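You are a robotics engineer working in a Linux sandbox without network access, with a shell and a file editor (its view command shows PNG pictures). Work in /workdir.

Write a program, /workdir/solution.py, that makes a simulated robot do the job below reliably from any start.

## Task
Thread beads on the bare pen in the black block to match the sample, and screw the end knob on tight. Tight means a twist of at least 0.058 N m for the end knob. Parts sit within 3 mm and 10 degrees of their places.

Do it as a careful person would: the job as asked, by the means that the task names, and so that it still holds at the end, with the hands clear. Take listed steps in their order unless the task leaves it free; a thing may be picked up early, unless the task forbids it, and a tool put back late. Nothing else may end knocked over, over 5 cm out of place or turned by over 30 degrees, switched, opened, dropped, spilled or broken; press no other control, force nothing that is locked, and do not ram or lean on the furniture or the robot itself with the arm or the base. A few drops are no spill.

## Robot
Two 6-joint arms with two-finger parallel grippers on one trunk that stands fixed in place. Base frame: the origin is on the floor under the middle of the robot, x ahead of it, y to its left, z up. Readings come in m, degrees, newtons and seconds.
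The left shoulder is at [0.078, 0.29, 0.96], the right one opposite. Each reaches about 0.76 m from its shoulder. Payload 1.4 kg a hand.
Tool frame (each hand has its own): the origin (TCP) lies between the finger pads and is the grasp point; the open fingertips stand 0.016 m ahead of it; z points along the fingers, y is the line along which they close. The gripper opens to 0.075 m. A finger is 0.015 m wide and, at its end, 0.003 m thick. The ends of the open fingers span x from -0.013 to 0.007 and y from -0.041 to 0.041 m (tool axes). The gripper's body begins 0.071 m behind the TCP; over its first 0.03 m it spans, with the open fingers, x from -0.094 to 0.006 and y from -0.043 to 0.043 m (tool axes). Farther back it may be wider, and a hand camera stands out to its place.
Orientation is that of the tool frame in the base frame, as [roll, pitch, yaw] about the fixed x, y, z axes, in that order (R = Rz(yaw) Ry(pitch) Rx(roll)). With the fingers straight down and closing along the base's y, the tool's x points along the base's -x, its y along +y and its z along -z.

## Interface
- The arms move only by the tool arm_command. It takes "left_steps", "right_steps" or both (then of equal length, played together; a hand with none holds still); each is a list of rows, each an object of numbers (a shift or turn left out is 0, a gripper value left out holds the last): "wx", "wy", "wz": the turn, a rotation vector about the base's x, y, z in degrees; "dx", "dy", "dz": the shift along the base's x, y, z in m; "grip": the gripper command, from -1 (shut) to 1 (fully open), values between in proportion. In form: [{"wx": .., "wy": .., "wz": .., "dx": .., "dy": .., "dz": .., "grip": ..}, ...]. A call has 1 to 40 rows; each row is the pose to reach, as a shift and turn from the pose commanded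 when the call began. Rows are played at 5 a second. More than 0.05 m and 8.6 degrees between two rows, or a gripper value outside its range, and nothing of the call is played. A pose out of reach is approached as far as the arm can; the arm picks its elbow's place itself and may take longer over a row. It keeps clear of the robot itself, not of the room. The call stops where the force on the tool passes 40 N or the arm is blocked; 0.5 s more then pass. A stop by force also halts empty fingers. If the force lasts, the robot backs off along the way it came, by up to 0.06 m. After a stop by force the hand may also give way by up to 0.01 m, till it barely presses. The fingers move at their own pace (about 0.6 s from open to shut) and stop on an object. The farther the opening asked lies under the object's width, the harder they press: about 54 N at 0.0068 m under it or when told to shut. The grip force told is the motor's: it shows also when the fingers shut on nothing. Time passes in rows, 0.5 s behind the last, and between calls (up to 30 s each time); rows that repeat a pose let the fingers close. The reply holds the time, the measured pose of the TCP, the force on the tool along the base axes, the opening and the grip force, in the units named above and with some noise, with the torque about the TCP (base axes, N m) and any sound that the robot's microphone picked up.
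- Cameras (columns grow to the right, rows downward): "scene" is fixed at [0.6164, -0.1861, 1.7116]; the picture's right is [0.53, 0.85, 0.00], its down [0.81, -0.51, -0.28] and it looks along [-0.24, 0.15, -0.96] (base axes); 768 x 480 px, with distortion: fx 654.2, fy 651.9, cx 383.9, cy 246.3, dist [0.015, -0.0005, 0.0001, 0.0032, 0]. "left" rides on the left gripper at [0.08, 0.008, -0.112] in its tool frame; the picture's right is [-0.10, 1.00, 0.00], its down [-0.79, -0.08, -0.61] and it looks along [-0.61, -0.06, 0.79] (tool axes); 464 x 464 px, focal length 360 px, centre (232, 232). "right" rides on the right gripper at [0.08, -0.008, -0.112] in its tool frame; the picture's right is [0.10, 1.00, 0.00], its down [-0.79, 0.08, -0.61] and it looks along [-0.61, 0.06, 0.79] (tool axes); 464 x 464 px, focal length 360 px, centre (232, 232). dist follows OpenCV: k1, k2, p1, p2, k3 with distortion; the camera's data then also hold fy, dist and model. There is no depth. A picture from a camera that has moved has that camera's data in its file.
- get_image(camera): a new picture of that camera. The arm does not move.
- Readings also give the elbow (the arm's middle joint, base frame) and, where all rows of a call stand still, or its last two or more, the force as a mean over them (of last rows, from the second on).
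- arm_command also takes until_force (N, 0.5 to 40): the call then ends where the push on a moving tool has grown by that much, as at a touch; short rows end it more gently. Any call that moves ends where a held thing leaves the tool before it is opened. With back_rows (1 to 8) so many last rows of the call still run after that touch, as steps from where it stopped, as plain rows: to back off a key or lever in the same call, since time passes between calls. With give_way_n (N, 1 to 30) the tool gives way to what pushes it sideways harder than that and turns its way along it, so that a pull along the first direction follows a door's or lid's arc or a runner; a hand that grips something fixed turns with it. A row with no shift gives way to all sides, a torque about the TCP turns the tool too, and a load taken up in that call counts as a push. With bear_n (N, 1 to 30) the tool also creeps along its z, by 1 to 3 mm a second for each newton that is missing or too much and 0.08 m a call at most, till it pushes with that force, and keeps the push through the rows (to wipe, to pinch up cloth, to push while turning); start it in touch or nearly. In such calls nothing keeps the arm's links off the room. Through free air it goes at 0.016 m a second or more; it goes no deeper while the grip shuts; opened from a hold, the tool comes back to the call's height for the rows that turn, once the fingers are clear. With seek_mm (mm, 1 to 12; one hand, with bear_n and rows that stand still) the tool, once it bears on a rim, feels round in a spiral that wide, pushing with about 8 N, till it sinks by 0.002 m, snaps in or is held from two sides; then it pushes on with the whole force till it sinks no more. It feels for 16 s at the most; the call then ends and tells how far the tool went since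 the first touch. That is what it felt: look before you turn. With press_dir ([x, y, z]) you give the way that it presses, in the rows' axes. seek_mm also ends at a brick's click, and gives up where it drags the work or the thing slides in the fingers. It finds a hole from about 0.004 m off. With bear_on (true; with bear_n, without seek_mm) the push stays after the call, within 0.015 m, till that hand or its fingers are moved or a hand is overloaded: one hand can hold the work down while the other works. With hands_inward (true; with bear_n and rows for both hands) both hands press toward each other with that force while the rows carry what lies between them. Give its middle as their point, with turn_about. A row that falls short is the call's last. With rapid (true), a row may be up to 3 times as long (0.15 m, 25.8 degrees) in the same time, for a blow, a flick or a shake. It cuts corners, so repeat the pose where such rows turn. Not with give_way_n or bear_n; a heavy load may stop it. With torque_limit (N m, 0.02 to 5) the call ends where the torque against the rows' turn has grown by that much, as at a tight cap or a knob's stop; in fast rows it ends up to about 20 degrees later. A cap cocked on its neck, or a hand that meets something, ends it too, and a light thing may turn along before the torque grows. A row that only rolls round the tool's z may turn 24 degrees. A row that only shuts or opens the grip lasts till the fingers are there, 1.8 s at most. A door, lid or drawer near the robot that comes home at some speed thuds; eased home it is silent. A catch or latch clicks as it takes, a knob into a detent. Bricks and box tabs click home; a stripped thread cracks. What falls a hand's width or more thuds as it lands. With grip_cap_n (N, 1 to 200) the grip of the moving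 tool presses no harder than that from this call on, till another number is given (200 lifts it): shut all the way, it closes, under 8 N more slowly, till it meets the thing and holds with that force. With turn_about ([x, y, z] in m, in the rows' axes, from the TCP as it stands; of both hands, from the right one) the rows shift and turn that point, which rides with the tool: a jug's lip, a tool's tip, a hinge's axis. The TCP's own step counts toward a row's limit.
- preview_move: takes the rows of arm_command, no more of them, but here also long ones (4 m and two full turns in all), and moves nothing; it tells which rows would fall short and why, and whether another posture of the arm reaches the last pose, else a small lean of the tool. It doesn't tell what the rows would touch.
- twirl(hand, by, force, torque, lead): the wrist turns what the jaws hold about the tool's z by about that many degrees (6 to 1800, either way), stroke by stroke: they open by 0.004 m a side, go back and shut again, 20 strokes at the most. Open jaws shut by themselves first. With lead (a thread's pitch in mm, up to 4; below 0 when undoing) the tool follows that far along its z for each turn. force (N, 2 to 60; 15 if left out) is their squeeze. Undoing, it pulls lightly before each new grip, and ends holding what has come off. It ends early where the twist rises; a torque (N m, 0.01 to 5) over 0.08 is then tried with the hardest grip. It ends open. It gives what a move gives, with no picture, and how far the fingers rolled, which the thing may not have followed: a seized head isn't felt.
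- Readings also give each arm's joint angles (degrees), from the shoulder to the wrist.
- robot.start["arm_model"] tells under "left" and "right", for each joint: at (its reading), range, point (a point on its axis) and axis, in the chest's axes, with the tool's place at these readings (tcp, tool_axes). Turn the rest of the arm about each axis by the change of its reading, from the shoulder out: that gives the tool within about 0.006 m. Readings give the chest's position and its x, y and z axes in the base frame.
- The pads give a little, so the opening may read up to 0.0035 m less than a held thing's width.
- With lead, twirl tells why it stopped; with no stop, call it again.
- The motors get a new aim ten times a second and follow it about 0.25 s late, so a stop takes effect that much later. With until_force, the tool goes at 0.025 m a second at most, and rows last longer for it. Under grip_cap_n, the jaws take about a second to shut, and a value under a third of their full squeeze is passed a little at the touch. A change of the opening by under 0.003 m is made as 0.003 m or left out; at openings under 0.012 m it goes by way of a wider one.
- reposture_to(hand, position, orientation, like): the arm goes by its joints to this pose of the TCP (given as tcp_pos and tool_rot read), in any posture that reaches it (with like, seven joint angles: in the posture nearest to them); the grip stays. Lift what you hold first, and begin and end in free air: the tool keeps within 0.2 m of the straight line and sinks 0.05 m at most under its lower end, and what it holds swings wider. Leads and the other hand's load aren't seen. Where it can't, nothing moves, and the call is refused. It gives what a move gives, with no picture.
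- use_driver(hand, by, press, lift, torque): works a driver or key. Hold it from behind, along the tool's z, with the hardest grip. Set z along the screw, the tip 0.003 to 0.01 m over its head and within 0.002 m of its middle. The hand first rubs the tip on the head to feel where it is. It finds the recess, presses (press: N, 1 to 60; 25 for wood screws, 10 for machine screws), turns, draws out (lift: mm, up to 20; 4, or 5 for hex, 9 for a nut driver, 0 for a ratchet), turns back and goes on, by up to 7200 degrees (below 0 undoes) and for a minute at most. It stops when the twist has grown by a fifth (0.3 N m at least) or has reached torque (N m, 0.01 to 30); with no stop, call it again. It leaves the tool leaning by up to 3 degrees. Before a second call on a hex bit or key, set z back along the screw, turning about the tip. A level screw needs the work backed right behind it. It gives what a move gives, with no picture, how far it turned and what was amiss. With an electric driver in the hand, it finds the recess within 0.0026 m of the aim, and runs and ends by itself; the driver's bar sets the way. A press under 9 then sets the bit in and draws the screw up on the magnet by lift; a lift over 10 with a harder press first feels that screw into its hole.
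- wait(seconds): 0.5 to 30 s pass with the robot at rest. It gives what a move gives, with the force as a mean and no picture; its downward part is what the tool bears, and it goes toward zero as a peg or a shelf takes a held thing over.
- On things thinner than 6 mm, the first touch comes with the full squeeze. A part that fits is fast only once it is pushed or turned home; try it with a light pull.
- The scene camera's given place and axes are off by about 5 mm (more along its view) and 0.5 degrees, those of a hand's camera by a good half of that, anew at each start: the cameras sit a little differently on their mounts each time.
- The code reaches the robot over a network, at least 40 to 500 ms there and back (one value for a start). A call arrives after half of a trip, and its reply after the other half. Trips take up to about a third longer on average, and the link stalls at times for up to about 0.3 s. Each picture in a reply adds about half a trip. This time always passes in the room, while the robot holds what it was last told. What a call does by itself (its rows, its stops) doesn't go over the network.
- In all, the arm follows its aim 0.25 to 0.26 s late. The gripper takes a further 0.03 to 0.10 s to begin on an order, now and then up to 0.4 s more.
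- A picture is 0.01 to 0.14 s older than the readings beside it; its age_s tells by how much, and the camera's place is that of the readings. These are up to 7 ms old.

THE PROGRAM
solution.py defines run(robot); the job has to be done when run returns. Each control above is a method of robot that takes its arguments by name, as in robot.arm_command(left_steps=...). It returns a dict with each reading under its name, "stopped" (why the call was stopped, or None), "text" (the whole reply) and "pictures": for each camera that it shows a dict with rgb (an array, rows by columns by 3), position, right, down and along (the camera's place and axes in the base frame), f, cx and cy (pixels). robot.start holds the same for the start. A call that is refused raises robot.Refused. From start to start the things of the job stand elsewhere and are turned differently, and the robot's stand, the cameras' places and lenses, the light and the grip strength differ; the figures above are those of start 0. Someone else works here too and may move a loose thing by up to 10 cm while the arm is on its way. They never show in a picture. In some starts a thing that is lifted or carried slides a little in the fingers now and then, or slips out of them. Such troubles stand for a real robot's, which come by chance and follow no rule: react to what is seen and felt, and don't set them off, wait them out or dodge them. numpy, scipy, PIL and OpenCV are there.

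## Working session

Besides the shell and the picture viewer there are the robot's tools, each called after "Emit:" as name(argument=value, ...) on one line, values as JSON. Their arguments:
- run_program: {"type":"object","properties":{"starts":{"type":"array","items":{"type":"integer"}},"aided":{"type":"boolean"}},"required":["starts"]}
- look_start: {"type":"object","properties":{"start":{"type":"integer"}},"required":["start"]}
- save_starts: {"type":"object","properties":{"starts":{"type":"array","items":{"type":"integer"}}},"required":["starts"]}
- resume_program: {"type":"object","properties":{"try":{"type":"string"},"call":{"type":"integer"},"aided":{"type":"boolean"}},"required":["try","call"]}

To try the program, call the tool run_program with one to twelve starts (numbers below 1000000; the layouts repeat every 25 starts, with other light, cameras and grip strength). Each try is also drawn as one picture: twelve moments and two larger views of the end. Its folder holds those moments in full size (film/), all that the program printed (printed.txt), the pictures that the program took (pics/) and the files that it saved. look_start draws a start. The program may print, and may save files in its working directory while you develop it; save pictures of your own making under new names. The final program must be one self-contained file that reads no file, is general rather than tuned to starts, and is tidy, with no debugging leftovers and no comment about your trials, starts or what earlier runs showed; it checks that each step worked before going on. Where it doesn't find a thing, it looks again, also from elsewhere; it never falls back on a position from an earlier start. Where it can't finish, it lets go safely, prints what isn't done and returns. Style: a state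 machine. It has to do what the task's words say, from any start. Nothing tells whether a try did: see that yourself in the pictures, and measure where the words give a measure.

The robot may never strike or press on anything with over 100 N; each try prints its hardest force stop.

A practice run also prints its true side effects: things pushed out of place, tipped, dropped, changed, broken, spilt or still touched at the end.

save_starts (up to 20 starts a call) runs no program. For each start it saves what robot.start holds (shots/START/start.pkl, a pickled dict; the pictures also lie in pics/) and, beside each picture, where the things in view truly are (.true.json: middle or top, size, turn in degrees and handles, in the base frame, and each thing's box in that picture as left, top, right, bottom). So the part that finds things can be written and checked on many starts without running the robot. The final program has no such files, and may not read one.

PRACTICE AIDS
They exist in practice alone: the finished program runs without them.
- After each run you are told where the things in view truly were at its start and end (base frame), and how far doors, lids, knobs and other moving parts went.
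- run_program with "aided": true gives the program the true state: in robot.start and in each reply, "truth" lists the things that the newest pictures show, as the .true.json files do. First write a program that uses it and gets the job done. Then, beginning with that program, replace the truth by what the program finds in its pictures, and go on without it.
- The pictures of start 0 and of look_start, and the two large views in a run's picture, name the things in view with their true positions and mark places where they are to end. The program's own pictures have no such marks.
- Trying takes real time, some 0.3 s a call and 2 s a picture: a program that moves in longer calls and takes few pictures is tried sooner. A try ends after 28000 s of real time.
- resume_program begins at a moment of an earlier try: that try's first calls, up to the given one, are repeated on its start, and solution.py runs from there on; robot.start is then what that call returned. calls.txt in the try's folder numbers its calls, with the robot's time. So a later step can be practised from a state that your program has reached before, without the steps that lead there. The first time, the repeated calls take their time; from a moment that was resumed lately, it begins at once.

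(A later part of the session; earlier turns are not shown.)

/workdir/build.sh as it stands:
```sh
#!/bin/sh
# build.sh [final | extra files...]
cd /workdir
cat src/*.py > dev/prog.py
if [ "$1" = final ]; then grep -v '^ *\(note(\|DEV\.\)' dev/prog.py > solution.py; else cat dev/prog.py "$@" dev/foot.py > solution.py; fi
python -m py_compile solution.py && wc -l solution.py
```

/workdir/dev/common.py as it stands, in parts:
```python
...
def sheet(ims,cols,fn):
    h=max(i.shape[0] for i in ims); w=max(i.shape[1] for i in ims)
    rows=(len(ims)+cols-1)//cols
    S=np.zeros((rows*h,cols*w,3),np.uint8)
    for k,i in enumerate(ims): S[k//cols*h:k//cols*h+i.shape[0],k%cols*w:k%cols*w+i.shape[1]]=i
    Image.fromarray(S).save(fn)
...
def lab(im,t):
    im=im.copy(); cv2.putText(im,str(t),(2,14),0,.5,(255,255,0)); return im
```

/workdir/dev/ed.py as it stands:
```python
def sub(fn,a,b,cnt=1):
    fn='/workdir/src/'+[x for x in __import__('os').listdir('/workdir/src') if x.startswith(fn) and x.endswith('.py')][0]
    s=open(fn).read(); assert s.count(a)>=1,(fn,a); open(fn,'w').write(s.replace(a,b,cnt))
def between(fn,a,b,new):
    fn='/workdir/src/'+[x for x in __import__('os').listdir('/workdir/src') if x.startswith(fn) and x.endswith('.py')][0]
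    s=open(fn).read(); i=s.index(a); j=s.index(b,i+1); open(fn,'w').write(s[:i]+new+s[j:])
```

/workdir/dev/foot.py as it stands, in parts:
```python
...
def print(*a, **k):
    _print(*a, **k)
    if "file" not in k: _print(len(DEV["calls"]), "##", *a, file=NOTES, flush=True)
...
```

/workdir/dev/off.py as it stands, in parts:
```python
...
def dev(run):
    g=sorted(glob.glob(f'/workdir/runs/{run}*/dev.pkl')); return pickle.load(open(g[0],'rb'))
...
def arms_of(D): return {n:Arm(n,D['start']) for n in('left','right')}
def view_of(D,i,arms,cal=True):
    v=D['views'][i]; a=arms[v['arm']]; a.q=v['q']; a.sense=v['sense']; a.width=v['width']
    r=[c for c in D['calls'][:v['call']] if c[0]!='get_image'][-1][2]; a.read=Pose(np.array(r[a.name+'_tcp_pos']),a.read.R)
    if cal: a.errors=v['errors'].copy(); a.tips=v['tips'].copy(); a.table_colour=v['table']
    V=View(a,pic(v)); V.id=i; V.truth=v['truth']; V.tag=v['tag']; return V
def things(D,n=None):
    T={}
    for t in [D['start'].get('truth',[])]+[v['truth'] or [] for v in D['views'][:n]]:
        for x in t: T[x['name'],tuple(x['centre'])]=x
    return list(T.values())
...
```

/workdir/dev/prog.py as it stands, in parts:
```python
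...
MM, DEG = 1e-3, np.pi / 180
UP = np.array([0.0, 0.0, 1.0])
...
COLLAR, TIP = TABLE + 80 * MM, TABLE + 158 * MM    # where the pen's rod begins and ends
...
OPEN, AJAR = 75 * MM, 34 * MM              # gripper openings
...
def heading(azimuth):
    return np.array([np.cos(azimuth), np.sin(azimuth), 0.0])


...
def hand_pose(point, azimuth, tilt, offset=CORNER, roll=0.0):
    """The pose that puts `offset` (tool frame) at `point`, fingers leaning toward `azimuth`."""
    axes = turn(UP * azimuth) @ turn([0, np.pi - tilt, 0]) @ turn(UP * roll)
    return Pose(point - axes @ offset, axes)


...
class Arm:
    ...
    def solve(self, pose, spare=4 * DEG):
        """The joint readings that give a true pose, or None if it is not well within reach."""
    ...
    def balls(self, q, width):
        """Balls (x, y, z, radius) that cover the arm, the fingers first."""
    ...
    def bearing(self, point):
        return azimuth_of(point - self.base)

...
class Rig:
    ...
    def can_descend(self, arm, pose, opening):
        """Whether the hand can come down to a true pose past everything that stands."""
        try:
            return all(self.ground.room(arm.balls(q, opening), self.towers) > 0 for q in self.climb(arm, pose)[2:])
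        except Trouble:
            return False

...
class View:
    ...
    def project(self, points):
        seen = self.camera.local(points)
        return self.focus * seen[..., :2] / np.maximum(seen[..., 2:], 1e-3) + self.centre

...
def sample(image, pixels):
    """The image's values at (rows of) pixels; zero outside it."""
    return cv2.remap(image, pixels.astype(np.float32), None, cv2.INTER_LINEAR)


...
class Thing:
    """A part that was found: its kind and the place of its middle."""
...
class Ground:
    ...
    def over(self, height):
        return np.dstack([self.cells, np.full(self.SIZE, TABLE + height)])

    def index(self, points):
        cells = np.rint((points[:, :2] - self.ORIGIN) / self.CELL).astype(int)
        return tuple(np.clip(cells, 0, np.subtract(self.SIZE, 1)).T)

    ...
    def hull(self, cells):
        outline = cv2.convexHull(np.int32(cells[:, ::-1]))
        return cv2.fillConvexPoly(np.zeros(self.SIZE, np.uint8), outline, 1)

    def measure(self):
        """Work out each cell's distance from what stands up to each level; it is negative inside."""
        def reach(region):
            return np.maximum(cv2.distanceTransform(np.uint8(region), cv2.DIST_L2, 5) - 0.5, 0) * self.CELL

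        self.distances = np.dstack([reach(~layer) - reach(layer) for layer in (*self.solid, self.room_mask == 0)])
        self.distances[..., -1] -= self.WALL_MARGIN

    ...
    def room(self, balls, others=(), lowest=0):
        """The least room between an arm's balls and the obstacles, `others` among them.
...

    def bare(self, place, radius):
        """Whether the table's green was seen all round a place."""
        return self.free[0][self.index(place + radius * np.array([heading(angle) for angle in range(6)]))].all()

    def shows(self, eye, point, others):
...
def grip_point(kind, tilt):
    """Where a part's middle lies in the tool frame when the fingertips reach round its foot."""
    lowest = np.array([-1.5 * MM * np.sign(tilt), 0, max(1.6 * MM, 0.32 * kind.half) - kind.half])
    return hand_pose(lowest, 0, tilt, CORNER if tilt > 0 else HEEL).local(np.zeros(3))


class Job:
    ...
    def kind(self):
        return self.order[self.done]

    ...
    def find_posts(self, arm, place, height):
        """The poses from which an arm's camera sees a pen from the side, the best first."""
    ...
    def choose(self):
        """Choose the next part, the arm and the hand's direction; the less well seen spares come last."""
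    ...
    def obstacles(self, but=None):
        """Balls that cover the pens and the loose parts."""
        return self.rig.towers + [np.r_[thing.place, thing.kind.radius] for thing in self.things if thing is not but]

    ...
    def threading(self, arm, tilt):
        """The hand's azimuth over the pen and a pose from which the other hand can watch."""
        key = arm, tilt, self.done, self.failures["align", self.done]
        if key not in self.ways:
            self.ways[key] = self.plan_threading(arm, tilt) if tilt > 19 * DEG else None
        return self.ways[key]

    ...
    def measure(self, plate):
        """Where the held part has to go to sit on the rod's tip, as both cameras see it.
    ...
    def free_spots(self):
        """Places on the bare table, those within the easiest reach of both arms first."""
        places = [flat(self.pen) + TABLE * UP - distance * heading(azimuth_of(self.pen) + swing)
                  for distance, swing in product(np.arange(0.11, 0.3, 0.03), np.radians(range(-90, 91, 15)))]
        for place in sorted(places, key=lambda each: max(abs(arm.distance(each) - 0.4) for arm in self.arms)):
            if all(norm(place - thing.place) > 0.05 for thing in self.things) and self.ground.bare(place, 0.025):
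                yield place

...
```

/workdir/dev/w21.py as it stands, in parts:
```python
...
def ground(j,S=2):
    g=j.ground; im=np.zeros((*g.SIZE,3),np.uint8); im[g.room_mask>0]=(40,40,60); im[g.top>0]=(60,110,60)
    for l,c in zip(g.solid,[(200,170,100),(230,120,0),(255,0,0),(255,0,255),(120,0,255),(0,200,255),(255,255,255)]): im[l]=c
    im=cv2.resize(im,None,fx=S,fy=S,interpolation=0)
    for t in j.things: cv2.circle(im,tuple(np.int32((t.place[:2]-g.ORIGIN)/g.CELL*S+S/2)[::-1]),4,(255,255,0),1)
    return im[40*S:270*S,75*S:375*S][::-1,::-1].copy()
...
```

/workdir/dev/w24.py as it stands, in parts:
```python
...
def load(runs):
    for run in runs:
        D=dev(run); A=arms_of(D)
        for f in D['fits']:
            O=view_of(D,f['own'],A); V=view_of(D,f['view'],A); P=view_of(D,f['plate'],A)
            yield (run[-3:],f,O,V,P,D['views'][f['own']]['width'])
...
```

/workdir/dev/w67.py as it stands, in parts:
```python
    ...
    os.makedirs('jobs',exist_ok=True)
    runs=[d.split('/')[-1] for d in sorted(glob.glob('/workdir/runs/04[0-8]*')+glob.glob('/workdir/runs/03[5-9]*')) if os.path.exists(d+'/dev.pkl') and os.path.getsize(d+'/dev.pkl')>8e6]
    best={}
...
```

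```bash
cd /workdir/dev; cat w69.py | head -50; cat foot.py | head -80; ls ../runs | grep -c . ; ls ../runs/*/dev.pkl | wc -l; ls ../runs/*/dev.pkl | sed 's/.*runs\///; s/\/dev.pkl//' | tr '\n' ' '
```

```text
from off import *
from multiprocessing import Pool
N=[]
prog.note=lambda *a: N.append(a)
def one(f):
    j=pickle.load(open(f,'rb')); 
    D=None
    j.ground.measure(); j.posts={arm: j.find_posts(arm, j.pen, TIP - 30 * MM) for arm in j.arms}; j.ways={}
    out=[f[5:-4]]
    for j.done in range(7):
        j.tried=[]; t=time.time()
        try:
            st=j.choose()
            if st==j.rake:
                j.rake_plan(); out.append('%s RAKE'%j.kind.name)
            else:
                g=j.grasp; th=j.thing; pose=hand_pose(th.place,g.azimuth,g.tilt,grip_point(th.kind,g.tilt))
                room=j.ground.room(g.arm.balls(g.arm.solve(pose,0),g.opening),j.obstacles(but=th),int(th.raised))
                direct=j.threading(g.arm,g.tilt) is not None
                if room<5*MM or not direct or time.time()-t>4: out.append('%s %s sw %.0f t %.0f room %.1f%s %.1fs'%(j.kind.name,g.arm.name,(g.azimuth-g.arm.bearing(th.place))/DEG,g.tilt/DEG,room*1e3,'' if direct else ' PUT',time.time()-t))
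            j.things.remove(j.thing)
        except Trouble as e: out.append('%s !%s'%(j.kind.name,e))
    return out
if __name__=='__main__':
    for r in Pool(2).imap(one,sorted(glob.glob('jobs/*.pkl'),key=lambda f:int(f[-7:-4])%25)): print(*r,sep=' | ')


# ---- dev only
import pickle, sys, traceback, time, resource
np.set_printoptions(precision=1, suppress=True, linewidth=200)
DEV = dict(calls=[], views=[], notes=[])
class Logged:
    def __init__(s, r): s._r = r; s.start = r.start; s.Refused = r.Refused; DEV['start'] = r.start; DEV['truth'] = r.start.get('truth')
    def __getattr__(s, fn):
        def call(**k):
            r = getattr(s._r, fn)(**k)
            DEV['calls'].append((fn, k, {a: b for a, b in r.items() if a != 'pictures'}))
            if 'truth' in r: DEV['truth'] = r['truth']
            ex = [l for l in r['text'].split('\n') if l and not l.startswith(('left_', 'right_', 'chest', 'clock', 'taken', 'head pan', 'stops so far', 'left joints allow', 'right joints allow'))]
            if ex or r.get('stopped'): print('  !!', len(DEV['calls']), r.get('stopped'), str(ex)[:200])
            return r
        return call
NOTES = open("notes.txt", "w")
def note(*a): print(len(DEV["calls"]), *a, file=NOTES, flush=True)
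_print = print
def print(*a, **k):
    _print(*a, **k)
    if "file" not in k: _print(len(DEV["calls"]), "##", *a, file=NOTES, flush=True)
_vi = View.__init__
def _view(s, arm, picture):
    _vi(s, arm, picture); s.id = len(DEV['views'])
    p = dict(picture); p['rgb'] = cv2.imencode('.png', p['rgb'])[1]
    DEV['views'].append(dict(arm=arm.name, q=arm.q, sense=arm.sense, width=arm.width, picture=p, truth=DEV['truth'], call=len(DEV['calls']),
        tag=[f.name for f in traceback.extract_stack()[-6:-2]], errors=arm.errors.copy(), tips=arm.tips.copy(), table=arm.table_colour))
_run = run
def run(robot):
    View.__init__ = _view; t = time.time(); c = time.process_time()
    try: _run(Logged(robot))
    except Exception: traceback.print_exc(file=sys.stdout)
    finally:
        print('calls', len(DEV['calls']), 'views', len(DEV['views']), 'real %.0f cpu %.0f rss %d' % (time.time() - t, time.process_time() - c, resource.getrusage(0).ru_maxrss / 1024), resource.getrlimit(resource.RLIMIT_AS), resource.getrlimit(resource.RLIMIT_CPU))
        pickle.dump(DEV, open('dev.pkl', 'wb'))
268
186
020_start3 020_start8 021_start100 021_start101 021_start103 021_start108 021_start110 021_start112 021_start117 021_start119 021_start120 021_start123 022_start106 023_start106 024_start106 025_start106 026_start106 027_start106 028_start102 028_start106 028_start108 029_start102 029_start106 029_start108 030_start101 030_start103 030_start106 030_start108 030_start120 031_start101 031_start103 031_start108 031_start112 031_start120 031_start123 032_start101 032_start103 032_start108 032_start110 032_start112 032_start120 032_start123 033_start101 033_start104 033_start105 033_start107 033_start108 033_start109 033_start111 033_start112 033_start115 033_start121 034_start108 034_start111 034_start112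 034_start114 034_start115 034_start116 034_start118 034_start122 034_start124 035_start110 035_start126 035_start127 035_start129 035_start134 035_start135 035_start136 035_start137 035_start141 035_start142 035_start144 035_start148 036_start110 036_start135 036_start160 036_start185 037_start110 037_start135 037_start160 038_start110 038_start135 038_start160 039_start110 039_start113 039_start125 039_start128 039_start130 039_start131 039_start132 039_start133 039_start135 039_start138 039_start160 039_start185 040_start135 041_start135 042_start135 043_start132 043_start133 043_start135 043_start139 043_start140 043_start143 043_start145 043_start146 043_start147 043_start149 043_start152 043_start210 044_start140 045_start201 045_start202 045_start204 045_start205 045_start206 045_start209 045_start211 045_start232 045_start235 045_start239 045_start240 045_start260 046_start202 047_start202 048_start310 048_start312 048_start315 048_start316 048_start317 048_start318 048_start319 048_start322 048_start323 048_start324 048_start327 048_start335 050_start401 050_start404 050_start405 050_start407 050_start410 050_start412 050_start414 050_start417 050_start420 050_start422 050_start423 050_start424 051_start425 051_start427 051_start428 051_start431 051_start433 051_start434 051_start436 051_start438 051_start440 051_start441 051_start442 051_start445 052_start435 052_start448 052_start467 052_start492 052_start517 052_start542 057_start601 057_start615 057_start619 057_start622 058_start610 058_start612 058_start619 058_start623 061_start602 061_start603 061_start701 061_start720 061_start722 063_start31337 063_start5012 063_start612 063_start812 063_start837 063_start999998 
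```

```bash
cd /workdir/dev; ls jobs | tr '\n' ' '; grep -l "jobs/" *.py; cat w68.py 2>/dev/null | head -40; cat common.py | head -40
```

```text
039_start125.pkl 039_start128.pkl 039_start138.pkl 043_start133.pkl 043_start145.pkl 043_start146.pkl 045_start201.pkl 045_start204.pkl 045_start205.pkl 045_start206.pkl 045_start209.pkl 045_start211.pkl 045_start232.pkl 045_start239.pkl 048_start312.pkl 048_start315.pkl 048_start316.pkl 048_start317.pkl 048_start318.pkl 048_start319.pkl 048_start322.pkl 048_start323.pkl 048_start324.pkl 048_start327.pkl 048_start335.pkl w67.py
w69.py
from off import *
from multiprocessing import Pool
import os
N=[]
prog.note=lambda *a: N.append(a)
def one(run):
    D=dev(run); A=arms_of(D); out=[]
    for f in D.get('fits',[]):
        plate=view_of(D,f['plate'],A); w=view_of(D,f['view'],A); own=view_of(D,f['own'],A)
        own.arm.read=own.read; kind=[k for k in PARTS if k.name==f['kind']][0]
        try: s=find_held(w,plate,own.arm,kind,f['part'])
        except Trouble as e: out.append((run,f['view'],kind.name,'trouble')); continue
        a=N[-1]
        out.append((run,f['view'],kind.name,a[4],a[5]) if norm(a[4])>3.6 else None)
    return out
if __name__=='__main__':
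    runs=[f.split('/')[-1] for r in sys.argv[1:] for f in sorted(glob.glob(f'/workdir/runs/{r}*')) if os.path.exists(f+'/dev.pkl')]
    R=sum(Pool(2).map(one,runs),[]); print(len(R))
    for r in R:
        if r: print(r)
import json,pickle,numpy as np,cv2
from PIL import Image
def load(s): return pickle.load(open(f'/workdir/shots/{s}/start.pkl','rb'))
def truth(s,c): return json.load(open(f'/workdir/shots/{s}/pics/000_{c}.true.json'))['things']
def alltruth(s):
    t={}
    for c in ['scene','left','right']:
        for th in truth(s,c): t[(th['name'],tuple(th['centre']))]=th
    return list(t.values())
def proj(p,X):
    X=np.atleast_2d(X)-p['position']
    x=X@p['right']/(X@p['along']); y=X@p['down']/(X@p['along'])
    if 'dist' in p:
        k1,k2,p1,p2,k3=p['dist']; r2=x*x+y*y; g=1+k1*r2+k2*r2**2+k3*r2**3
        x,y=x*g+2*p1*x*y+p2*(r2+2*x*x), y*g+p1*(r2+2*y*y)+2*p2*x*y
    return np.c_[p['f']*x+p['cx'],p.get('fy',p['f'])*y+p['cy']]
def sheet(ims,cols,fn):
    h=max(i.shape[0] for i in ims); w=max(i.shape[1] for i in ims)
    rows=(len(ims)+cols-1)//cols
    S=np.zeros((rows*h,cols*w,3),np.uint8)
    for k,i in enumerate(ims): S[k//cols*h:k//cols*h+i.shape[0],k%cols*w:k%cols*w+i.shape[1]]=i
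    Image.fromarray(S).save(fn)
def crop(im,u,v,r,z):
    M=np.array([[z,0,z*(r-u)],[0,z,z*(r-v)]],float)
    return cv2.warpAffine(im,M,(int(2*r*z),int(2*r*z)),flags=cv2.INTER_CUBIC)
def log(run):
    import glob
    return pickle.load(open(glob.glob(f'/workdir/runs/{run}*/log.pkl')[0],'rb'))
def pics(L,cam=None):
    return [(i,c,p) for i,e in enumerate(L) if i>0 for c,p in e[3].get('pictures',{}).items() if cam is None or c in cam]
def lab(im,t):
    im=im.copy(); cv2.putText(im,str(t),(2,14),0,.5,(255,255,0)); return im
```

```bash
cd /workdir; cat src/c_rig.py
```

```text
class Rig:
    """Moves the two arms and takes their pictures."""

    LEVERS = np.array([0.76, 0.76, 0.55, 0.3, 0.2, 0.02])    # bounds on the TCP's way per radian
    EASINGS = sorted(product(np.arange(0, 0.12, 0.003), np.arange(0, 45, 4) * DEG), key=lambda e: e[0] + 0.3 * e[1])

    def __init__(self, robot):
        self.robot = robot
        self.arms = [Arm(name, robot.start) for name in ("left", "right")]
        self.ground = Ground()
        self.towers = []                # balls that cover the pen and the sample

    def anchor(self, arm):
        """Command the arm to where it stands. That makes its aim known, unless the other hand is too near."""
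        orientation = Rotation.from_matrix(arm.read.R).as_euler("xyz", degrees=True).tolist()
        try:
            reply = self.robot.reposture_to(hand=arm.name, position=arm.read.p.tolist(), orientation=orientation,
                                            like=np.insert(arm.q / DEG, 2, 0).tolist())
        except self.robot.Refused:
            return self.move(arm, [arm.q])
        arm.aim, arm.adrift = arm.q, False
        arm.update(reply)

    def other(self, arm):
        return self.arms[arm is self.arms[0]]

    def look(self, arm):
        return View(arm, self.robot.get_image(camera=arm.name)["pictures"][arm.name])

    def steps(self, start, path):
        """A joint path, divided so finely that each step makes one row."""
        steps = []
        for end in path:
            way = abs(end - start)
            count = int(max(way @ self.LEVERS / 0.048, way.sum() / (8.4 * DEG))) + 1
            steps += list(np.linspace(start, end, count + 1)[1:])
            start = end
        return steps

    def move(self, arm, path, opening=None, **options):
        """Lead the arm's aim along a joint path and let it come to rest."""
        steps, arm.landed = self.steps(arm.aim, [*path, path[-1]]), False
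        while steps:
            batch, steps = steps[:40], steps[40:]
            start, rows = arm.chain(arm.aim)[2], []
            for q in batch:
                tool = arm.chain(q)[2]
                values = np.r_[tool.p - start.p, turn_between(start.R, tool.R) / DEG]
                rows.append(dict(zip(("dx", "dy", "dz", "wx", "wy", "wz"), values.tolist())))
                if opening is not None:
                    rows[-1]["grip"] = float(np.clip(2 * opening / OPEN - 1, -1, 1))
            reply = self.robot.arm_command(**{arm.name + "_steps": rows}, **options)
            arm.update(reply, batch)
            self.other(arm).update(reply)
            arm.aim = batch[-1]
            if reply["stopped"] or "out of reach" in reply["text"] or norm(tool.p - arm.read.p) > 0.04:
                arm.aim, arm.adrift = arm.q, True
                raise Trouble(f"the {arm.name} arm stopped: {reply['stopped'] or 'it fell short'}")

    def grip(self, arm, opening, force=200):
        self.move(arm, [arm.aim] * 2, opening, grip_cap_n=force)

    def mean_twist(self, arm, count):
        """The torque on the resting tool about the vertical, as the mean of some readings."""
        return np.mean([self.robot.wait(seconds=0.5)[arm.name + "_ft_torque"][2] for _ in range(count)])

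    def follow(self, arm, path, opening=None):
        """Take the joints themselves along a path, aiming ahead of it by their drag."""
        steps = np.array([arm.q] + self.steps(arm.q, path))
        lead, aims = np.clip(arm.aim - arm.q, -arm.DRAG, arm.DRAG), []
        for step, change in zip(steps[1:], np.diff(steps, axis=0)):
            lead = np.clip(lead + 4 * change, -arm.DRAG, arm.DRAG)
            aims.append(step + lead)
        self.move(arm, aims, opening)

    def joints(self, arm, pose):
        q = arm.solve(pose, 0)
        if q is None:
            raise Trouble(f"a move is out of the {arm.name} arm's reach")
        return q

    def line(self, arm, start, end):
        """Joint angles along the straight way between two true poses."""
        swing = turn_between(start.R, end.R)
        count = int(max(norm(end.p - start.p) / 0.02, norm(swing) / (6 * DEG))) + 1
        return [self.joints(arm, Pose(start.p + part * (end.p - start.p), turn(part * swing) @ start.R))
                for part in np.arange(1, count + 1) / count]

    def climb(self, arm, pose):
        """Joint angles from a true pose up to cruising height; the hand draws back or leans as it must."""
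        height, outward, path = max(0, CRUISE - pose.at(CORNER)[2]), heading(arm.bearing(pose.p)), []
        back, axis = outward * np.sign(0.3 - arm.distance(pose.p)), np.cross(outward, UP)
        for lift in np.linspace(0, height, int(height / 0.02) + 2):
            ways = (arm.solve(Pose(pose.p + lift * UP + shift * back, turn(lean * axis) @ pose.R), 2 * DEG * (lift > 0))
                    for shift, lean in self.EASINGS)
            path.append(next((q for q in ways if q is not None), None))
            if path[-1] is None:
                raise Trouble(f"a move is out of the {arm.name} arm's reach")
        return path

    def can_descend(self, arm, pose, opening):
        """Whether the hand can come down to a true pose past everything that stands."""
        try:
            return all(self.ground.room(arm.balls(q, opening), self.towers) > 0 for q in self.climb(arm, pose)[2:])
        except Trouble:
            return False

    def rise(self, arm):
        if arm.pose.at(CORNER)[2] < CRUISE - 5 * MM:
            self.follow(arm, self.climb(arm, arm.pose)[1:])

    def gap(self, arm, q, width, other_q=None):
        """The room between this arm at q and the other one."""
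        other = self.other(arm)
        return gap_between(arm.balls(q, width), other.balls(other.q if other_q is None else other_q, other.width))

    def travel(self, arm, goal, opening=None):
        """Go up, across and down to a true pose, clear of the other arm."""
        rise, fall = self.climb(arm, arm.pose)[1:], self.climb(arm, goal)[::-1]
        for via in [[]] + [[arm.solve(arm.home(bearing * DEG))] for bearing in (-5, 25)]:
            across = self.steps(rise[-1], via + fall[:1])
            rooms = [min(self.gap(arm, q, arm.width) - 0.012, self.ground.room(arm.balls(q, arm.width), self.towers))
                     for q in rise[-1:] + across]
            if min(rooms) > min(0, rooms[0] - 2 * MM):
                return self.follow(arm, rise + across + fall[1:], opening)
        raise Trouble(f"the {arm.name} arm has no free way")

    def land(self, arm, offset, point, level, height):
        """Stop a point of the tool at a place, within a level and a height tolerance if it can.

        Friction makes small steps uneven, so each try comes in briskly from above.
        """
        aim = arm.q + arm.change(point - arm.pose.at(offset))
        run_up = arm.run_up(aim)
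        aim += arm.aim - arm.q if arm.landed else -np.sign(run_up) * arm.DRAG
        for attempt in range(7):
            if aim[2] < arm.STRAIGHT:
                raise Trouble(f"a place is out of the {arm.name} arm's reach")
            self.move(arm, [aim + part * run_up for part in (1, 1, 2 / 3, 1 / 3, 0)])
            arm.landed, arm.sense = True, -np.sign(run_up)
            miss = point - arm.pose.at(offset)
            note("    land", miss * 1e3, (point - arm.crossing(offset, point[2])) * 1e3)
            if norm(point - arm.crossing(offset, point[2])) < level and abs(miss[2]) < height:
                break
            aim = aim + arm.change(miss) * (0.5 if attempt else 0.8)

    def hover(self, arm, offset, point, height, tolerance):
        """Stop at a height over a place, so that sinking leads to it."""
        fall = arm.fall(offset)
        self.land(arm, offset, point + height * fall / fall[2], tolerance, 2.5 * MM)

    def dip(self, arm, angle):
        """Turn the shoulder alone downward; its drag grows with the arm's reach."""
        drag = (0.3 + 1.15 * arm.distance(arm.pose.p)) * DEG
        self.move(arm, [arm.q + np.eye(6)[1] * part * (drag + angle) for part in (0.3, 0.5, 0.7, 0.85, 1)])

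    def sink(self, arm, offset, height):
        """Lower a point of the tool to a height, on the line that the shoulder gives it."""
        self.dip(arm, (height - arm.pose.at(offset)[2]) / arm.fall(offset)[2])

    def touch_down(self, arm):
        """Sink until the fingertips rest lightly on what is under them, and return its height."""
        def lowest():
            return arm.pose.at([CORNER, HEEL])[:, 2].min() - abs(arm.pose.R[2, 1]) * arm.width / 2

        for _ in range(7):
            shoulder, height = arm.q[1], lowest()
            self.dip(arm, 0.8 * DEG)
            note("    touch %.2f %.1f" % ((arm.q[1] - shoulder) / DEG, lowest() * 1e3), DEV['calls'][-1][2][arm.name + '_contact_force'])
            if arm.q[1] - shoulder < 0.25 * DEG or height - lowest() < 0.5 * MM:
                return lowest()
        raise Trouble("the fingertips do not meet the table")

    def parking(self, arm):
        """The pose in which an arm waits, clear of the walls."""
        perches = (arm.perch(bearing) for bearing in np.radians([-10, 0, 10, 20]))
        return next((pose for pose in perches if self.ground.room(arm.balls(arm.solve(pose), OPEN)) > 0.04), arm.home())

    def park(self, arm):
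        """Take an arm out of the way; with the hands apart, both can be anchored."""
        pose = self.parking(arm)
        if norm(arm.pose.p - pose.p) > 0.03:
            self.travel(arm, pose)
        for each in self.arms:
            if each.adrift:
                self.anchor(each)


def gap_between(first, second):
    return np.min(norm(first[:, None, :3] - second[:, :3]) - first[:, None, 3] - second[:, 3])
```

```bash
cd /workdir; ./build.sh >/dev/null; cd dev; cat > w84.py <<'EOF'
from off import *
from multiprocessing import Pool
import itertools
prog.note=lambda *a: None
def survey_views(run,j):
    D=dev(run); A={a.name:a for a in j.arms}; V=[]
    for i,v in enumerate(D['views']):
        if 'survey' not in v['tag']: break
        A2=arms_of(D) if not V else A2
        a=A2[v['arm']]; a.errors=A[v['arm']].errors.copy(); a.tips=A[v['arm']].tips.copy(); a.table_colour=v['table']
        V.append(view_of(D,i,A2,0))
    return V
def one(f):
    j=pickle.load(open(f,'rb')); run=f[5:-4]; V=survey_views(run,j); g=j.ground
    P=g.over(2*MM); yes=np.zeros(g.SIZE); n=np.zeros(g.SIZE)
    for v in V:
        px=v.project(P); yes+=sample(v.table,px)>0.9
        n+=sample(np.float32(v.colour[...,2]>-1.2),px)>0.9
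    ratio=yes/np.maximum(n,1)
    pickle.dump((yes,n),open('/tmp/votes_%s.pkl'%run,'wb'))
    im=np.zeros((*g.SIZE,3),np.uint8); im[g.free[0]]=(90,0,0); im[...,1]=np.uint8(ratio*200)
    im=cv2.resize(im,None,fx=2,fy=2,interpolation=cv2.INTER_NEAREST)
    def pt(p): return tuple(np.int32(2*(p[:2]-g.ORIGIN)/g.CELL)[::-1].tolist())
    for t in j.things: cv2.circle(im,pt(t.place),3,(255,255,255),-1)
    cv2.circle(im,pt(j.pen),4,(255,0,255),-1)
    for k,p in enumerate(itertools.islice(j.free_spots(),6)): cv2.circle(im,pt(p),12 if k==0 else 3,(0,150,255),1 if k==0 else -1)
    c=pt(j.pen); im=cv2.getRectSubPix(im,(400,300),(float(c[0]),float(c[1]-30)))
    return lab(im[::-1,::-1].copy(),run)
if __name__=='__main__':
    fs=sorted(glob.glob('jobs/*.pkl'),key=lambda f:int(f[-7:-4])%25)
    sheet(Pool(2).map(one,fs),5,'a.png')
EOF
time python w84.py
```

```text
real	0m12.411s
user	0m20.440s
sys	0m1.861s
```

View /workdir/dev/a.png

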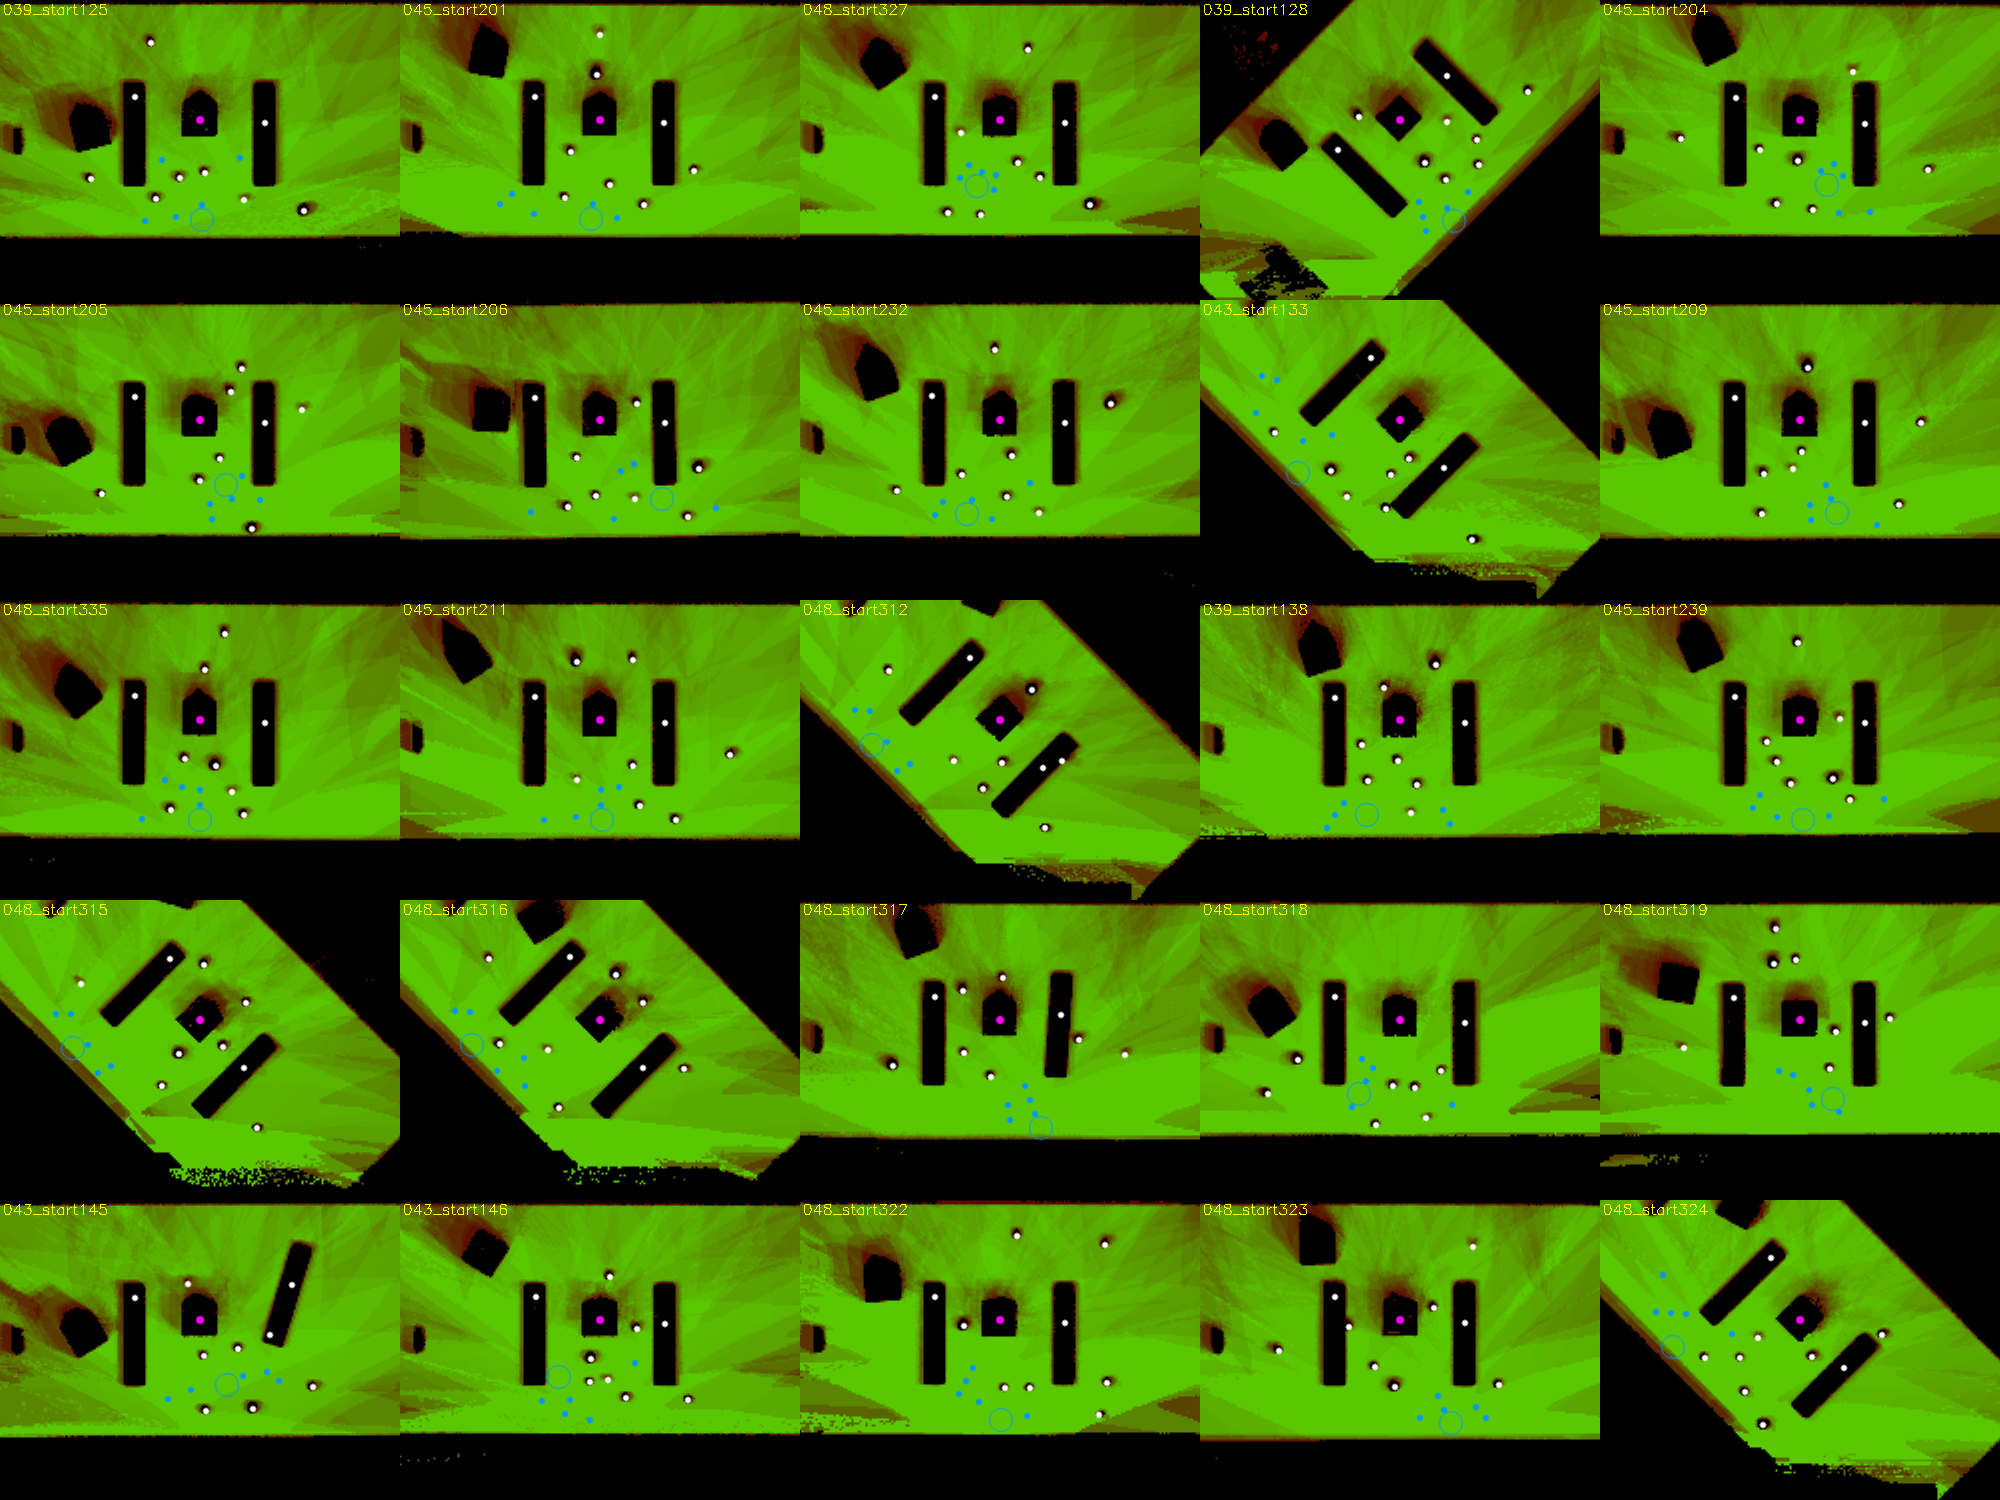

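```bash
cd /workdir/dev; cat > w85.py <<'EOF'
from off import *
for run,a,b in (('063_start5012',134,146),('063_start31337',126,138),('063_start612',130,142)):
    D=dev(run); print(run)
    for i in range(a,b):
        fn,k,r=D['calls'][i]
        t=[(np.array(x['centre'])*1e3,x.get('tilt'),x.get('yaw')) for x in r.get('truth',[]) if x['name'].startswith('white')]
        print(i+1,fn,k.get('grip_cap_n'),r.get('right_gripper_width'),r.get('right_grasp_force'),r.get('right_tcp_pos'),t)
EOF
python w85.py | cut -c1-200
cat > w86.py <<'EOF'
from off import *
from multiprocessing import Pool
import os
def one(run):
    D=dev(run); out=[]; seen=set()
    for v in D['views']:
        if 'measure' in v['tag']:
            for t in v['truth'] or []:
                if t['centre'][2]>0.9 and ('bead' in t['name'] or 'knob' in t['name']) and (t['name'],round(t['tilt']/6)) not in seen:
                    seen.add((t['name'],round(t['tilt']/6))); out.append((run,t['name'].split()[0],t['tilt'],v['call']))
    return out
if __name__=='__main__':
    runs=[f.split('/')[-2] for f in sorted(glob.glob('/workdir/runs/0[3-6]*/dev.pkl')) if int(f.split('/')[-2][:3])>=39]
    R=sum(Pool(2).map(one,runs),[]); print(len(R), np.bincount([min(int(r[2])//3,12) for r in R]))
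    print([r for r in R if r[2]>=12])
EOF
python w86.py | cut -c1-2500
```

```text
063_start5012
135 arm_command None 0.0376 0.1 [0.3521, -0.4082, 0.7663] [(array([ 357., -409.,  755.]), 0, -130.0)]
136 arm_command None 0.0376 0.1 [0.3525, -0.4078, 0.766] [(array([ 357., -409.,  755.]), 0, -130.0)]
137 get_image None None None None [(array([ 357., -409.,  755.]), 0, -130.0)]
138 arm_command None 0.0376 0.1 [0.3534, -0.4082, 0.7678] [(array([ 357., -409.,  755.]), 0, -130.0)]
139 arm_command 6 0.0172 7.2 [0.3532, -0.4074, 0.7668] [(array([ 358., -408.,  757.]), 14, -131.0)]
140 arm_command 200 0.0165 43.6 [0.3532, -0.4075, 0.7669] [(array([ 358., -408.,  757.]), 14, -131.0)]
141 arm_command None 0.0165 42.3 [0.354, -0.4052, 0.9665] [(array([ 357., -408.,  956.]), 14, -131.0)]
142 arm_command None 0.0161 41.2 [0.4386, -0.2902, 0.9513] [(array([ 438., -287.,  939.]), 21, -39.0)]
143 arm_command None 0.0161 40.6 [0.4382, -0.29, 0.951] [(array([ 438., -287.,  939.]), 21, -39.0)]
144 get_image None None None None [(array([ 438., -287.,  939.]), 21, -39.0)]
145 arm_command None 0.0161 40.5 [0.4387, -0.2891, 0.9236] [(array([ 438., -284.,  911.]), 21, -38.0)]
146 get_image None None None None [(array([ 438., -284.,  911.]), 21, -38.0)]
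063_start31337
127 arm_command None 0.0378 0.2 [0.3523, -0.4082, 0.7668] [(array([ 357., -409.,  755.]), 0, -130.0)]
128 arm_command None 0.0376 0.0 [0.3524, -0.4082, 0.7664] [(array([ 357., -410.,  755.]), 0, -130.0)]
129 get_image None None None None [(array([ 357., -410.,  755.]), 0, -130.0)]
130 arm_command None 0.0378 0.0 [0.3535, -0.4082, 0.7678] [(array([ 357., -410.,  755.]), 0, -130.0)]
131 arm_command 6 0.017 7.4 [0.354, -0.4083, 0.7672] [(array([ 359., -409.,  757.]), 12, -133.0)]
132 arm_command 200 0.0164 50.8 [0.3541, -0.4082, 0.7672] [(array([ 358., -409.,  757.]), 13, -133.0)]
133 arm_command None 0.0164 50.9 [0.3562, -0.4067, 0.9678] [(array([ 359., -410.,  957.]), 12, -133.0)]
134 arm_command None 0.0164 51.1 [0.4411, -0.288, 0.9521] [(array([ 441., -285.,  940.]), 13, -39.0)]
135 arm_command None 0.0164 51.0 [0.4407, -0.2874, 0.9517] [(array([ 440., -284.,  939.]), 13, -39.0)]
136 get_image None None None None [(array([ 440., -284.,  939.]), 13, -39.0)]
137 arm_command None 0.0164 50.8 [0.442, -0.2877, 0.9256] [(array([ 442., -282.,  913.]), 13, -39.0)]
138 get_image None None None None [(array([ 442., -282.,  913.]), 13, -39.0)]
063_start612
131 arm_command None 0.0377 0.0 [0.3491, -0.406, 0.7667] [(array([ 357., -409.,  755.]), 0, -130.0)]
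132 arm_command None 0.0377 0.0 [0.3496, -0.4062, 0.7663] [(array([ 357., -409.,  755.]), 0, -130.0)]
133 get_image None None None None [(array([ 357., -409.,  755.]), 0, -130.0)]
134 arm_command None 0.0377 0.2 [0.3526, -0.4084, 0.7669] [(array([ 357., -409.,  755.]), 0, -130.0)]
135 arm_command 6 0.0173 8.3 [0.3541, -0.4086, 0.7671] [(array([ 358., -409.,  756.]), 2, -131.0)]
136 arm_command 200 0.0167 44.3 [0.3541, -0.4087, 0.7671] [(array([ 358., -409.,  756.]), 2, -131.0)]
137 arm_command None 0.0167 45.6 [0.3575, -0.4063, 0.9679] [(array([ 360., -408.,  956.]), 2, -131.0)]
138 arm_command None 0.0167 45.3 [0.4387, -0.2864, 0.9525] [(array([ 438., -284.,  939.]), 3, -38.0)]
139 arm_command None 0.0167 45.0 [0.4385, -0.2864, 0.9515] [(array([ 438., -284.,  938.]), 3, -38.0)]
140 get_image None None None None [(array([ 438., -284.,  938.]), 3, -38.0)]
141 arm_command None 0.0167 45.5 [0.4399, -0.287, 0.9246] [(array([ 439., -282.,  911.]), 3, -37.0)]
142 get_image None None None None [(array([ 439., -282.,  911.]), 3, -37.0)]
565 [540  10   1   2   1   0   0   1   0   0   0   0  10]
[('043_start132', 'gold', 179, 167), ('048_start312', 'white', 45, 143), ('048_start312', 'white', 44, 159), ('048_start317', 'teal', 178, 201), ('050_start417', 'teal', 179, 239), ('051_start442', 'teal', 180, 204), ('052_start467', 'teal', 179, 210), ('052_start492', 'teal', 179, 247), ('052_start517', 'teal', 179, 266), ('052_start542', 'teal', 179, 268), ('063_start31337', 'white', 13, 138), ('063_start5012', 'white', 21, 146)]
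```

```bash
cd /workdir/dev; python - <<'EOF'
from ed import *
sub('f','''    def bare(self, place, radius):
        """Whether the table's green was seen all round a place."""
        return self.free[0][self.index(place + radius * np.array([heading(angle) for angle in range(6)]))].all()
''','''    def bare(self, place):
        """Whether the green was seen all round a place, and well inside its outline, which takes in the table's side."""
        ring = np.array([heading(angle) for angle in np.arange(12) * np.pi / 6])
        return self.free[0][self.index(place + 25 * MM * ring)].all() and self.top[self.index(place + 55 * MM * ring)].all()
''')
sub('g','self.ground.bare(place, 0.025)','self.ground.bare(place)')
EOF
cd ..; ./build.sh >/dev/null; cd dev; cat > w87.py <<'EOF'
from off import *
from multiprocessing import Pool
prog.note=lambda *a: None
def one(f):
    j=pickle.load(open(f,'rb')); run=f[5:-4]; g=j.ground
    g.measure(); j.posts={arm: j.find_posts(arm, j.pen, TIP - 30 * MM) for arm in j.arms}; j.ways={}
    spots=list(j.free_spots()); out=[run,len(spots)]
    yes,n=pickle.load(open('/tmp/votes_%s.pkl'%run,'rb'))
    true=np.uint8(yes/np.maximum(n,1)>0.45); true=g.hull(np.argwhere(cv2.morphologyEx(true,cv2.MORPH_OPEN,np.ones((9,9)))>0))
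    edge=cv2.distanceTransform(true,cv2.DIST_L2,5)*4
    j.done=1; others=j.obstacles()
    for arm in j.arms:
        res=[]
        for tilt in np.radians([-20,10,35,50]):
            held=grip_point(j.kind,tilt); got=None
            for k,(place,swing) in enumerate(product(spots,np.radians([0,25,-25]))):
                place=place+j.kind.half*UP; pose=hand_pose(place,arm.bearing(place)+swing,tilt,held); q=arm.solve(pose)
                if q is not None and g.room(arm.balls(q,AJAR)+[0,0,0.01,0.01],others)>-1*MM and j.rig.can_descend(arm,pose,AJAR):
                    got=place; break
            if got is None: res.append('--'); continue
            th=Thing(j.kind,got); j.things.insert(0,th); j.tried=[]
            st=j.choose(); ok=st==j.pick and j.thing is th and j.threading(j.grasp.arm,j.grasp.tilt) is not None
            res.append('%d/%.0f%s'%(k//3,edge[g.index(got[None])][0],'' if ok else '!')); j.things.remove(th)
        out.append(arm.name[0]+' '+' '.join(res))
    return out
if __name__=='__main__':
    fs=sorted(glob.glob('jobs/*.pkl'),key=lambda f:int(f[-7:-4])%25)
    for r in Pool(2).imap(one,fs): print(*r,sep=' | ')
EOF
time python w87.py
```

```text
039_start125 | 17 | l 3/72 0/68 0/68 0/68 | r 4/124 0/68 0/68 0/68
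045_start201 | 25 | l 1/88 0/72 0/72 0/72 | r 0/72 0/72 0/72 0/72
048_start327 | 31 | l 0/104 0/104 0/104 0/104 | r 2/96 0/104 0/104 0/104
039_start128 | 25 | l 0/54 0/54 0/54 0/54 | r -- 0/54 0/54 0/54
045_start204 | 24 | l 0/108 0/108 0/108 0/108 | r 3/96 0/108 0/108 0/108
045_start205 | 24 | l 1/76 0/104 0/104 0/104 | r 1/76 0/104 0/104 0/104
045_start206 | 22 | l 4/60 0/80 0/80 1/152 | r 3/60 0/80 1/152 0/80
045_start232 | 23 | l 0/76 0/76 0/76 0/76 | r 2/112 0/76 0/76 0/76
043_start133 | 27 | l -- 0/54 0/54 0/54 | r 1/79 0/54 0/54 0/54
045_start209 | 26 | l 8/72 0/56 0/56 0/56 | r 4/56 0/56 0/56 0/56
048_start335 | 27 | l 5/80 0/72 0/72 0/72 | r 4/80 0/72 0/72 0/72
045_start211 | 25 | l 3/68 0/72 0/72 0/72 | r 6/128 0/72 0/72 0/72
048_start312 | 25 | l -- 0/56 0/56 0/56 | r 1/54 0/56 0/56 0/56
039_start138 | 29 | l 0/72 0/72 0/72 0/72 | r 1/60 0/72 0/72 0/72
045_start239 | 27 | l 0/84 0/84 0/84 0/84 | r 2/76 0/84 0/84 0/84
048_start315 | 32 | l -- 0/56 0/56 0/56 | r 0/56 0/56 0/56 0/56
048_start316 | 25 | l -- 0/54 0/54 0/54 | r 2/87 0/54 0/54 0/54
048_start317 | 27 | l 4/75 0/84 0/84 0/84 | r 9/96 0/84 0/84 0/84
048_start318 | 21 | l 0/88 0/88 0/88 0/88 | r 3/68 0/88 0/88 0/88
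048_start319 | 31 | l 0/76 0/76 0/76 0/76 | r 0/76 0/76 0/76 0/76
043_start145 | 23 | l 0/105 0/105 0/105 0/105 | r 3/132 0/105 0/105 0/105
043_start146 | 27 | l 0/116 0/116 0/116 0/116 | r 1/72 0/116 0/116 0/116
048_start322 | 28 | l 0/112 0/112 0/112 0/112 | r 6/64 0/112 0/112 0/112
048_start323 | 30 | l 3/76 0/64 0/64 0/64 | r 7/80 0/64 0/64 0/64
048_start324 | 30 | l -- 0/54 0/54 0/54 | r 4/132 0/54 0/54 0/54
real	1m16.965s
user	2m28.587s
sys	0m0.290s
```

```bash
cd /workdir/runs; cat 0[4-6]*/printed.txt | grep -E '^[a-z_]+: ' | grep -v '^sample\|^done\|^not done' | sed -E 's/\b(gold|purple|white|pink|teal|blue|yellow)\b/BEAD/g' | cut -c1-100 | sort | uniq -c | sort -rn | head -40; echo; grep -l "align: the fingers" */printed.txt
```

```text
     34 align: the BEAD did not go onto the rod
     31 pick: the BEAD is no longer where it was
     16 align: the part does not line up with the rod
     15 pick: the fingers do not hold the BEAD
     14 rake: the BEAD is out of reach
     13 pick: the fingers do not get to the part
     12 choose: faked loss
      9 recover: it found no way there; nothing moved
      8 choose: no knob is in view
      7 choose: no BEAD is in view
      7 align: the knob did not go onto the rod
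      5 pick: the fingers do not hold the knob
      5 pick: a place is out of the right arm's reach
      4 align: the right arm stopped: fake stop
      3 pick: the left arm stopped: it fell short
      3 confirm: the BEAD bead is not on the pen
      3 align: the top bead is not in its place
      3 align: the left arm stopped: fake stop
      2 verify: the pen does not look like the sample
      2 screw: the right arm stopped: stopped in row 18 (right hand): the held thing left the tool; the comm
      2 screw: the left arm stopped: stopped in row 4 (left hand): the held thing left the tool; the command
      2 screw: the left arm stopped: stopped in row 26 (left hand): the held thing left the tool; the comman
      2 screw: the left arm stopped: stopped in row 23 (left hand): the held thing left the tool; the comman
      2 pick: the knob is no longer where it was
      2 lower: the right arm stopped: it fell short
      2 finish: it found no way there; nothing moved
      1 screw: the right arm stopped: stopped in row 8 (right hand): the held thing left the tool; the comma
      1 screw: the right arm stopped: stopped in row 7 (right hand): the held thing left the tool; the comma
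      1 screw: the right arm stopped: stopped in row 6 (right hand): the held thing left the tool; the comma
      1 screw: the right arm stopped: stopped in row 2 (right hand): the held thing left the tool; the comma
      1 screw: the right arm stopped: stopped in row 19 (right hand): the held thing left the tool; the comm
      1 screw: the right arm stopped: stopped in row 17 (right hand): the held thing left the tool; the comm
      1 screw: the right arm stopped: stopped in row 16 (right hand): the held thing left the tool; the comm
      1 screw: the right arm stopped: stopped in row 14 (right hand): the held thing left the tool; the comm
      1 screw: the right arm stopped: stopped in row 10 (right hand): the held thing left the tool; the comm
      1 screw: the left arm stopped: stopped in row 25 (left hand): the held thing left the tool; the comman
      1 screw: the left arm stopped: stopped in row 22 (left hand): the held thing left the tool; the comman
      1 screw: the left arm stopped: stopped in row 20 (left hand): the held thing left the tool; the comman
      1 screw: the left arm stopped: stopped in row 2 (left hand): the held thing left the tool; the command
      1 screw: the left arm stopped: stopped in row 19 (left hand): the held thing left the tool; the comman
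```

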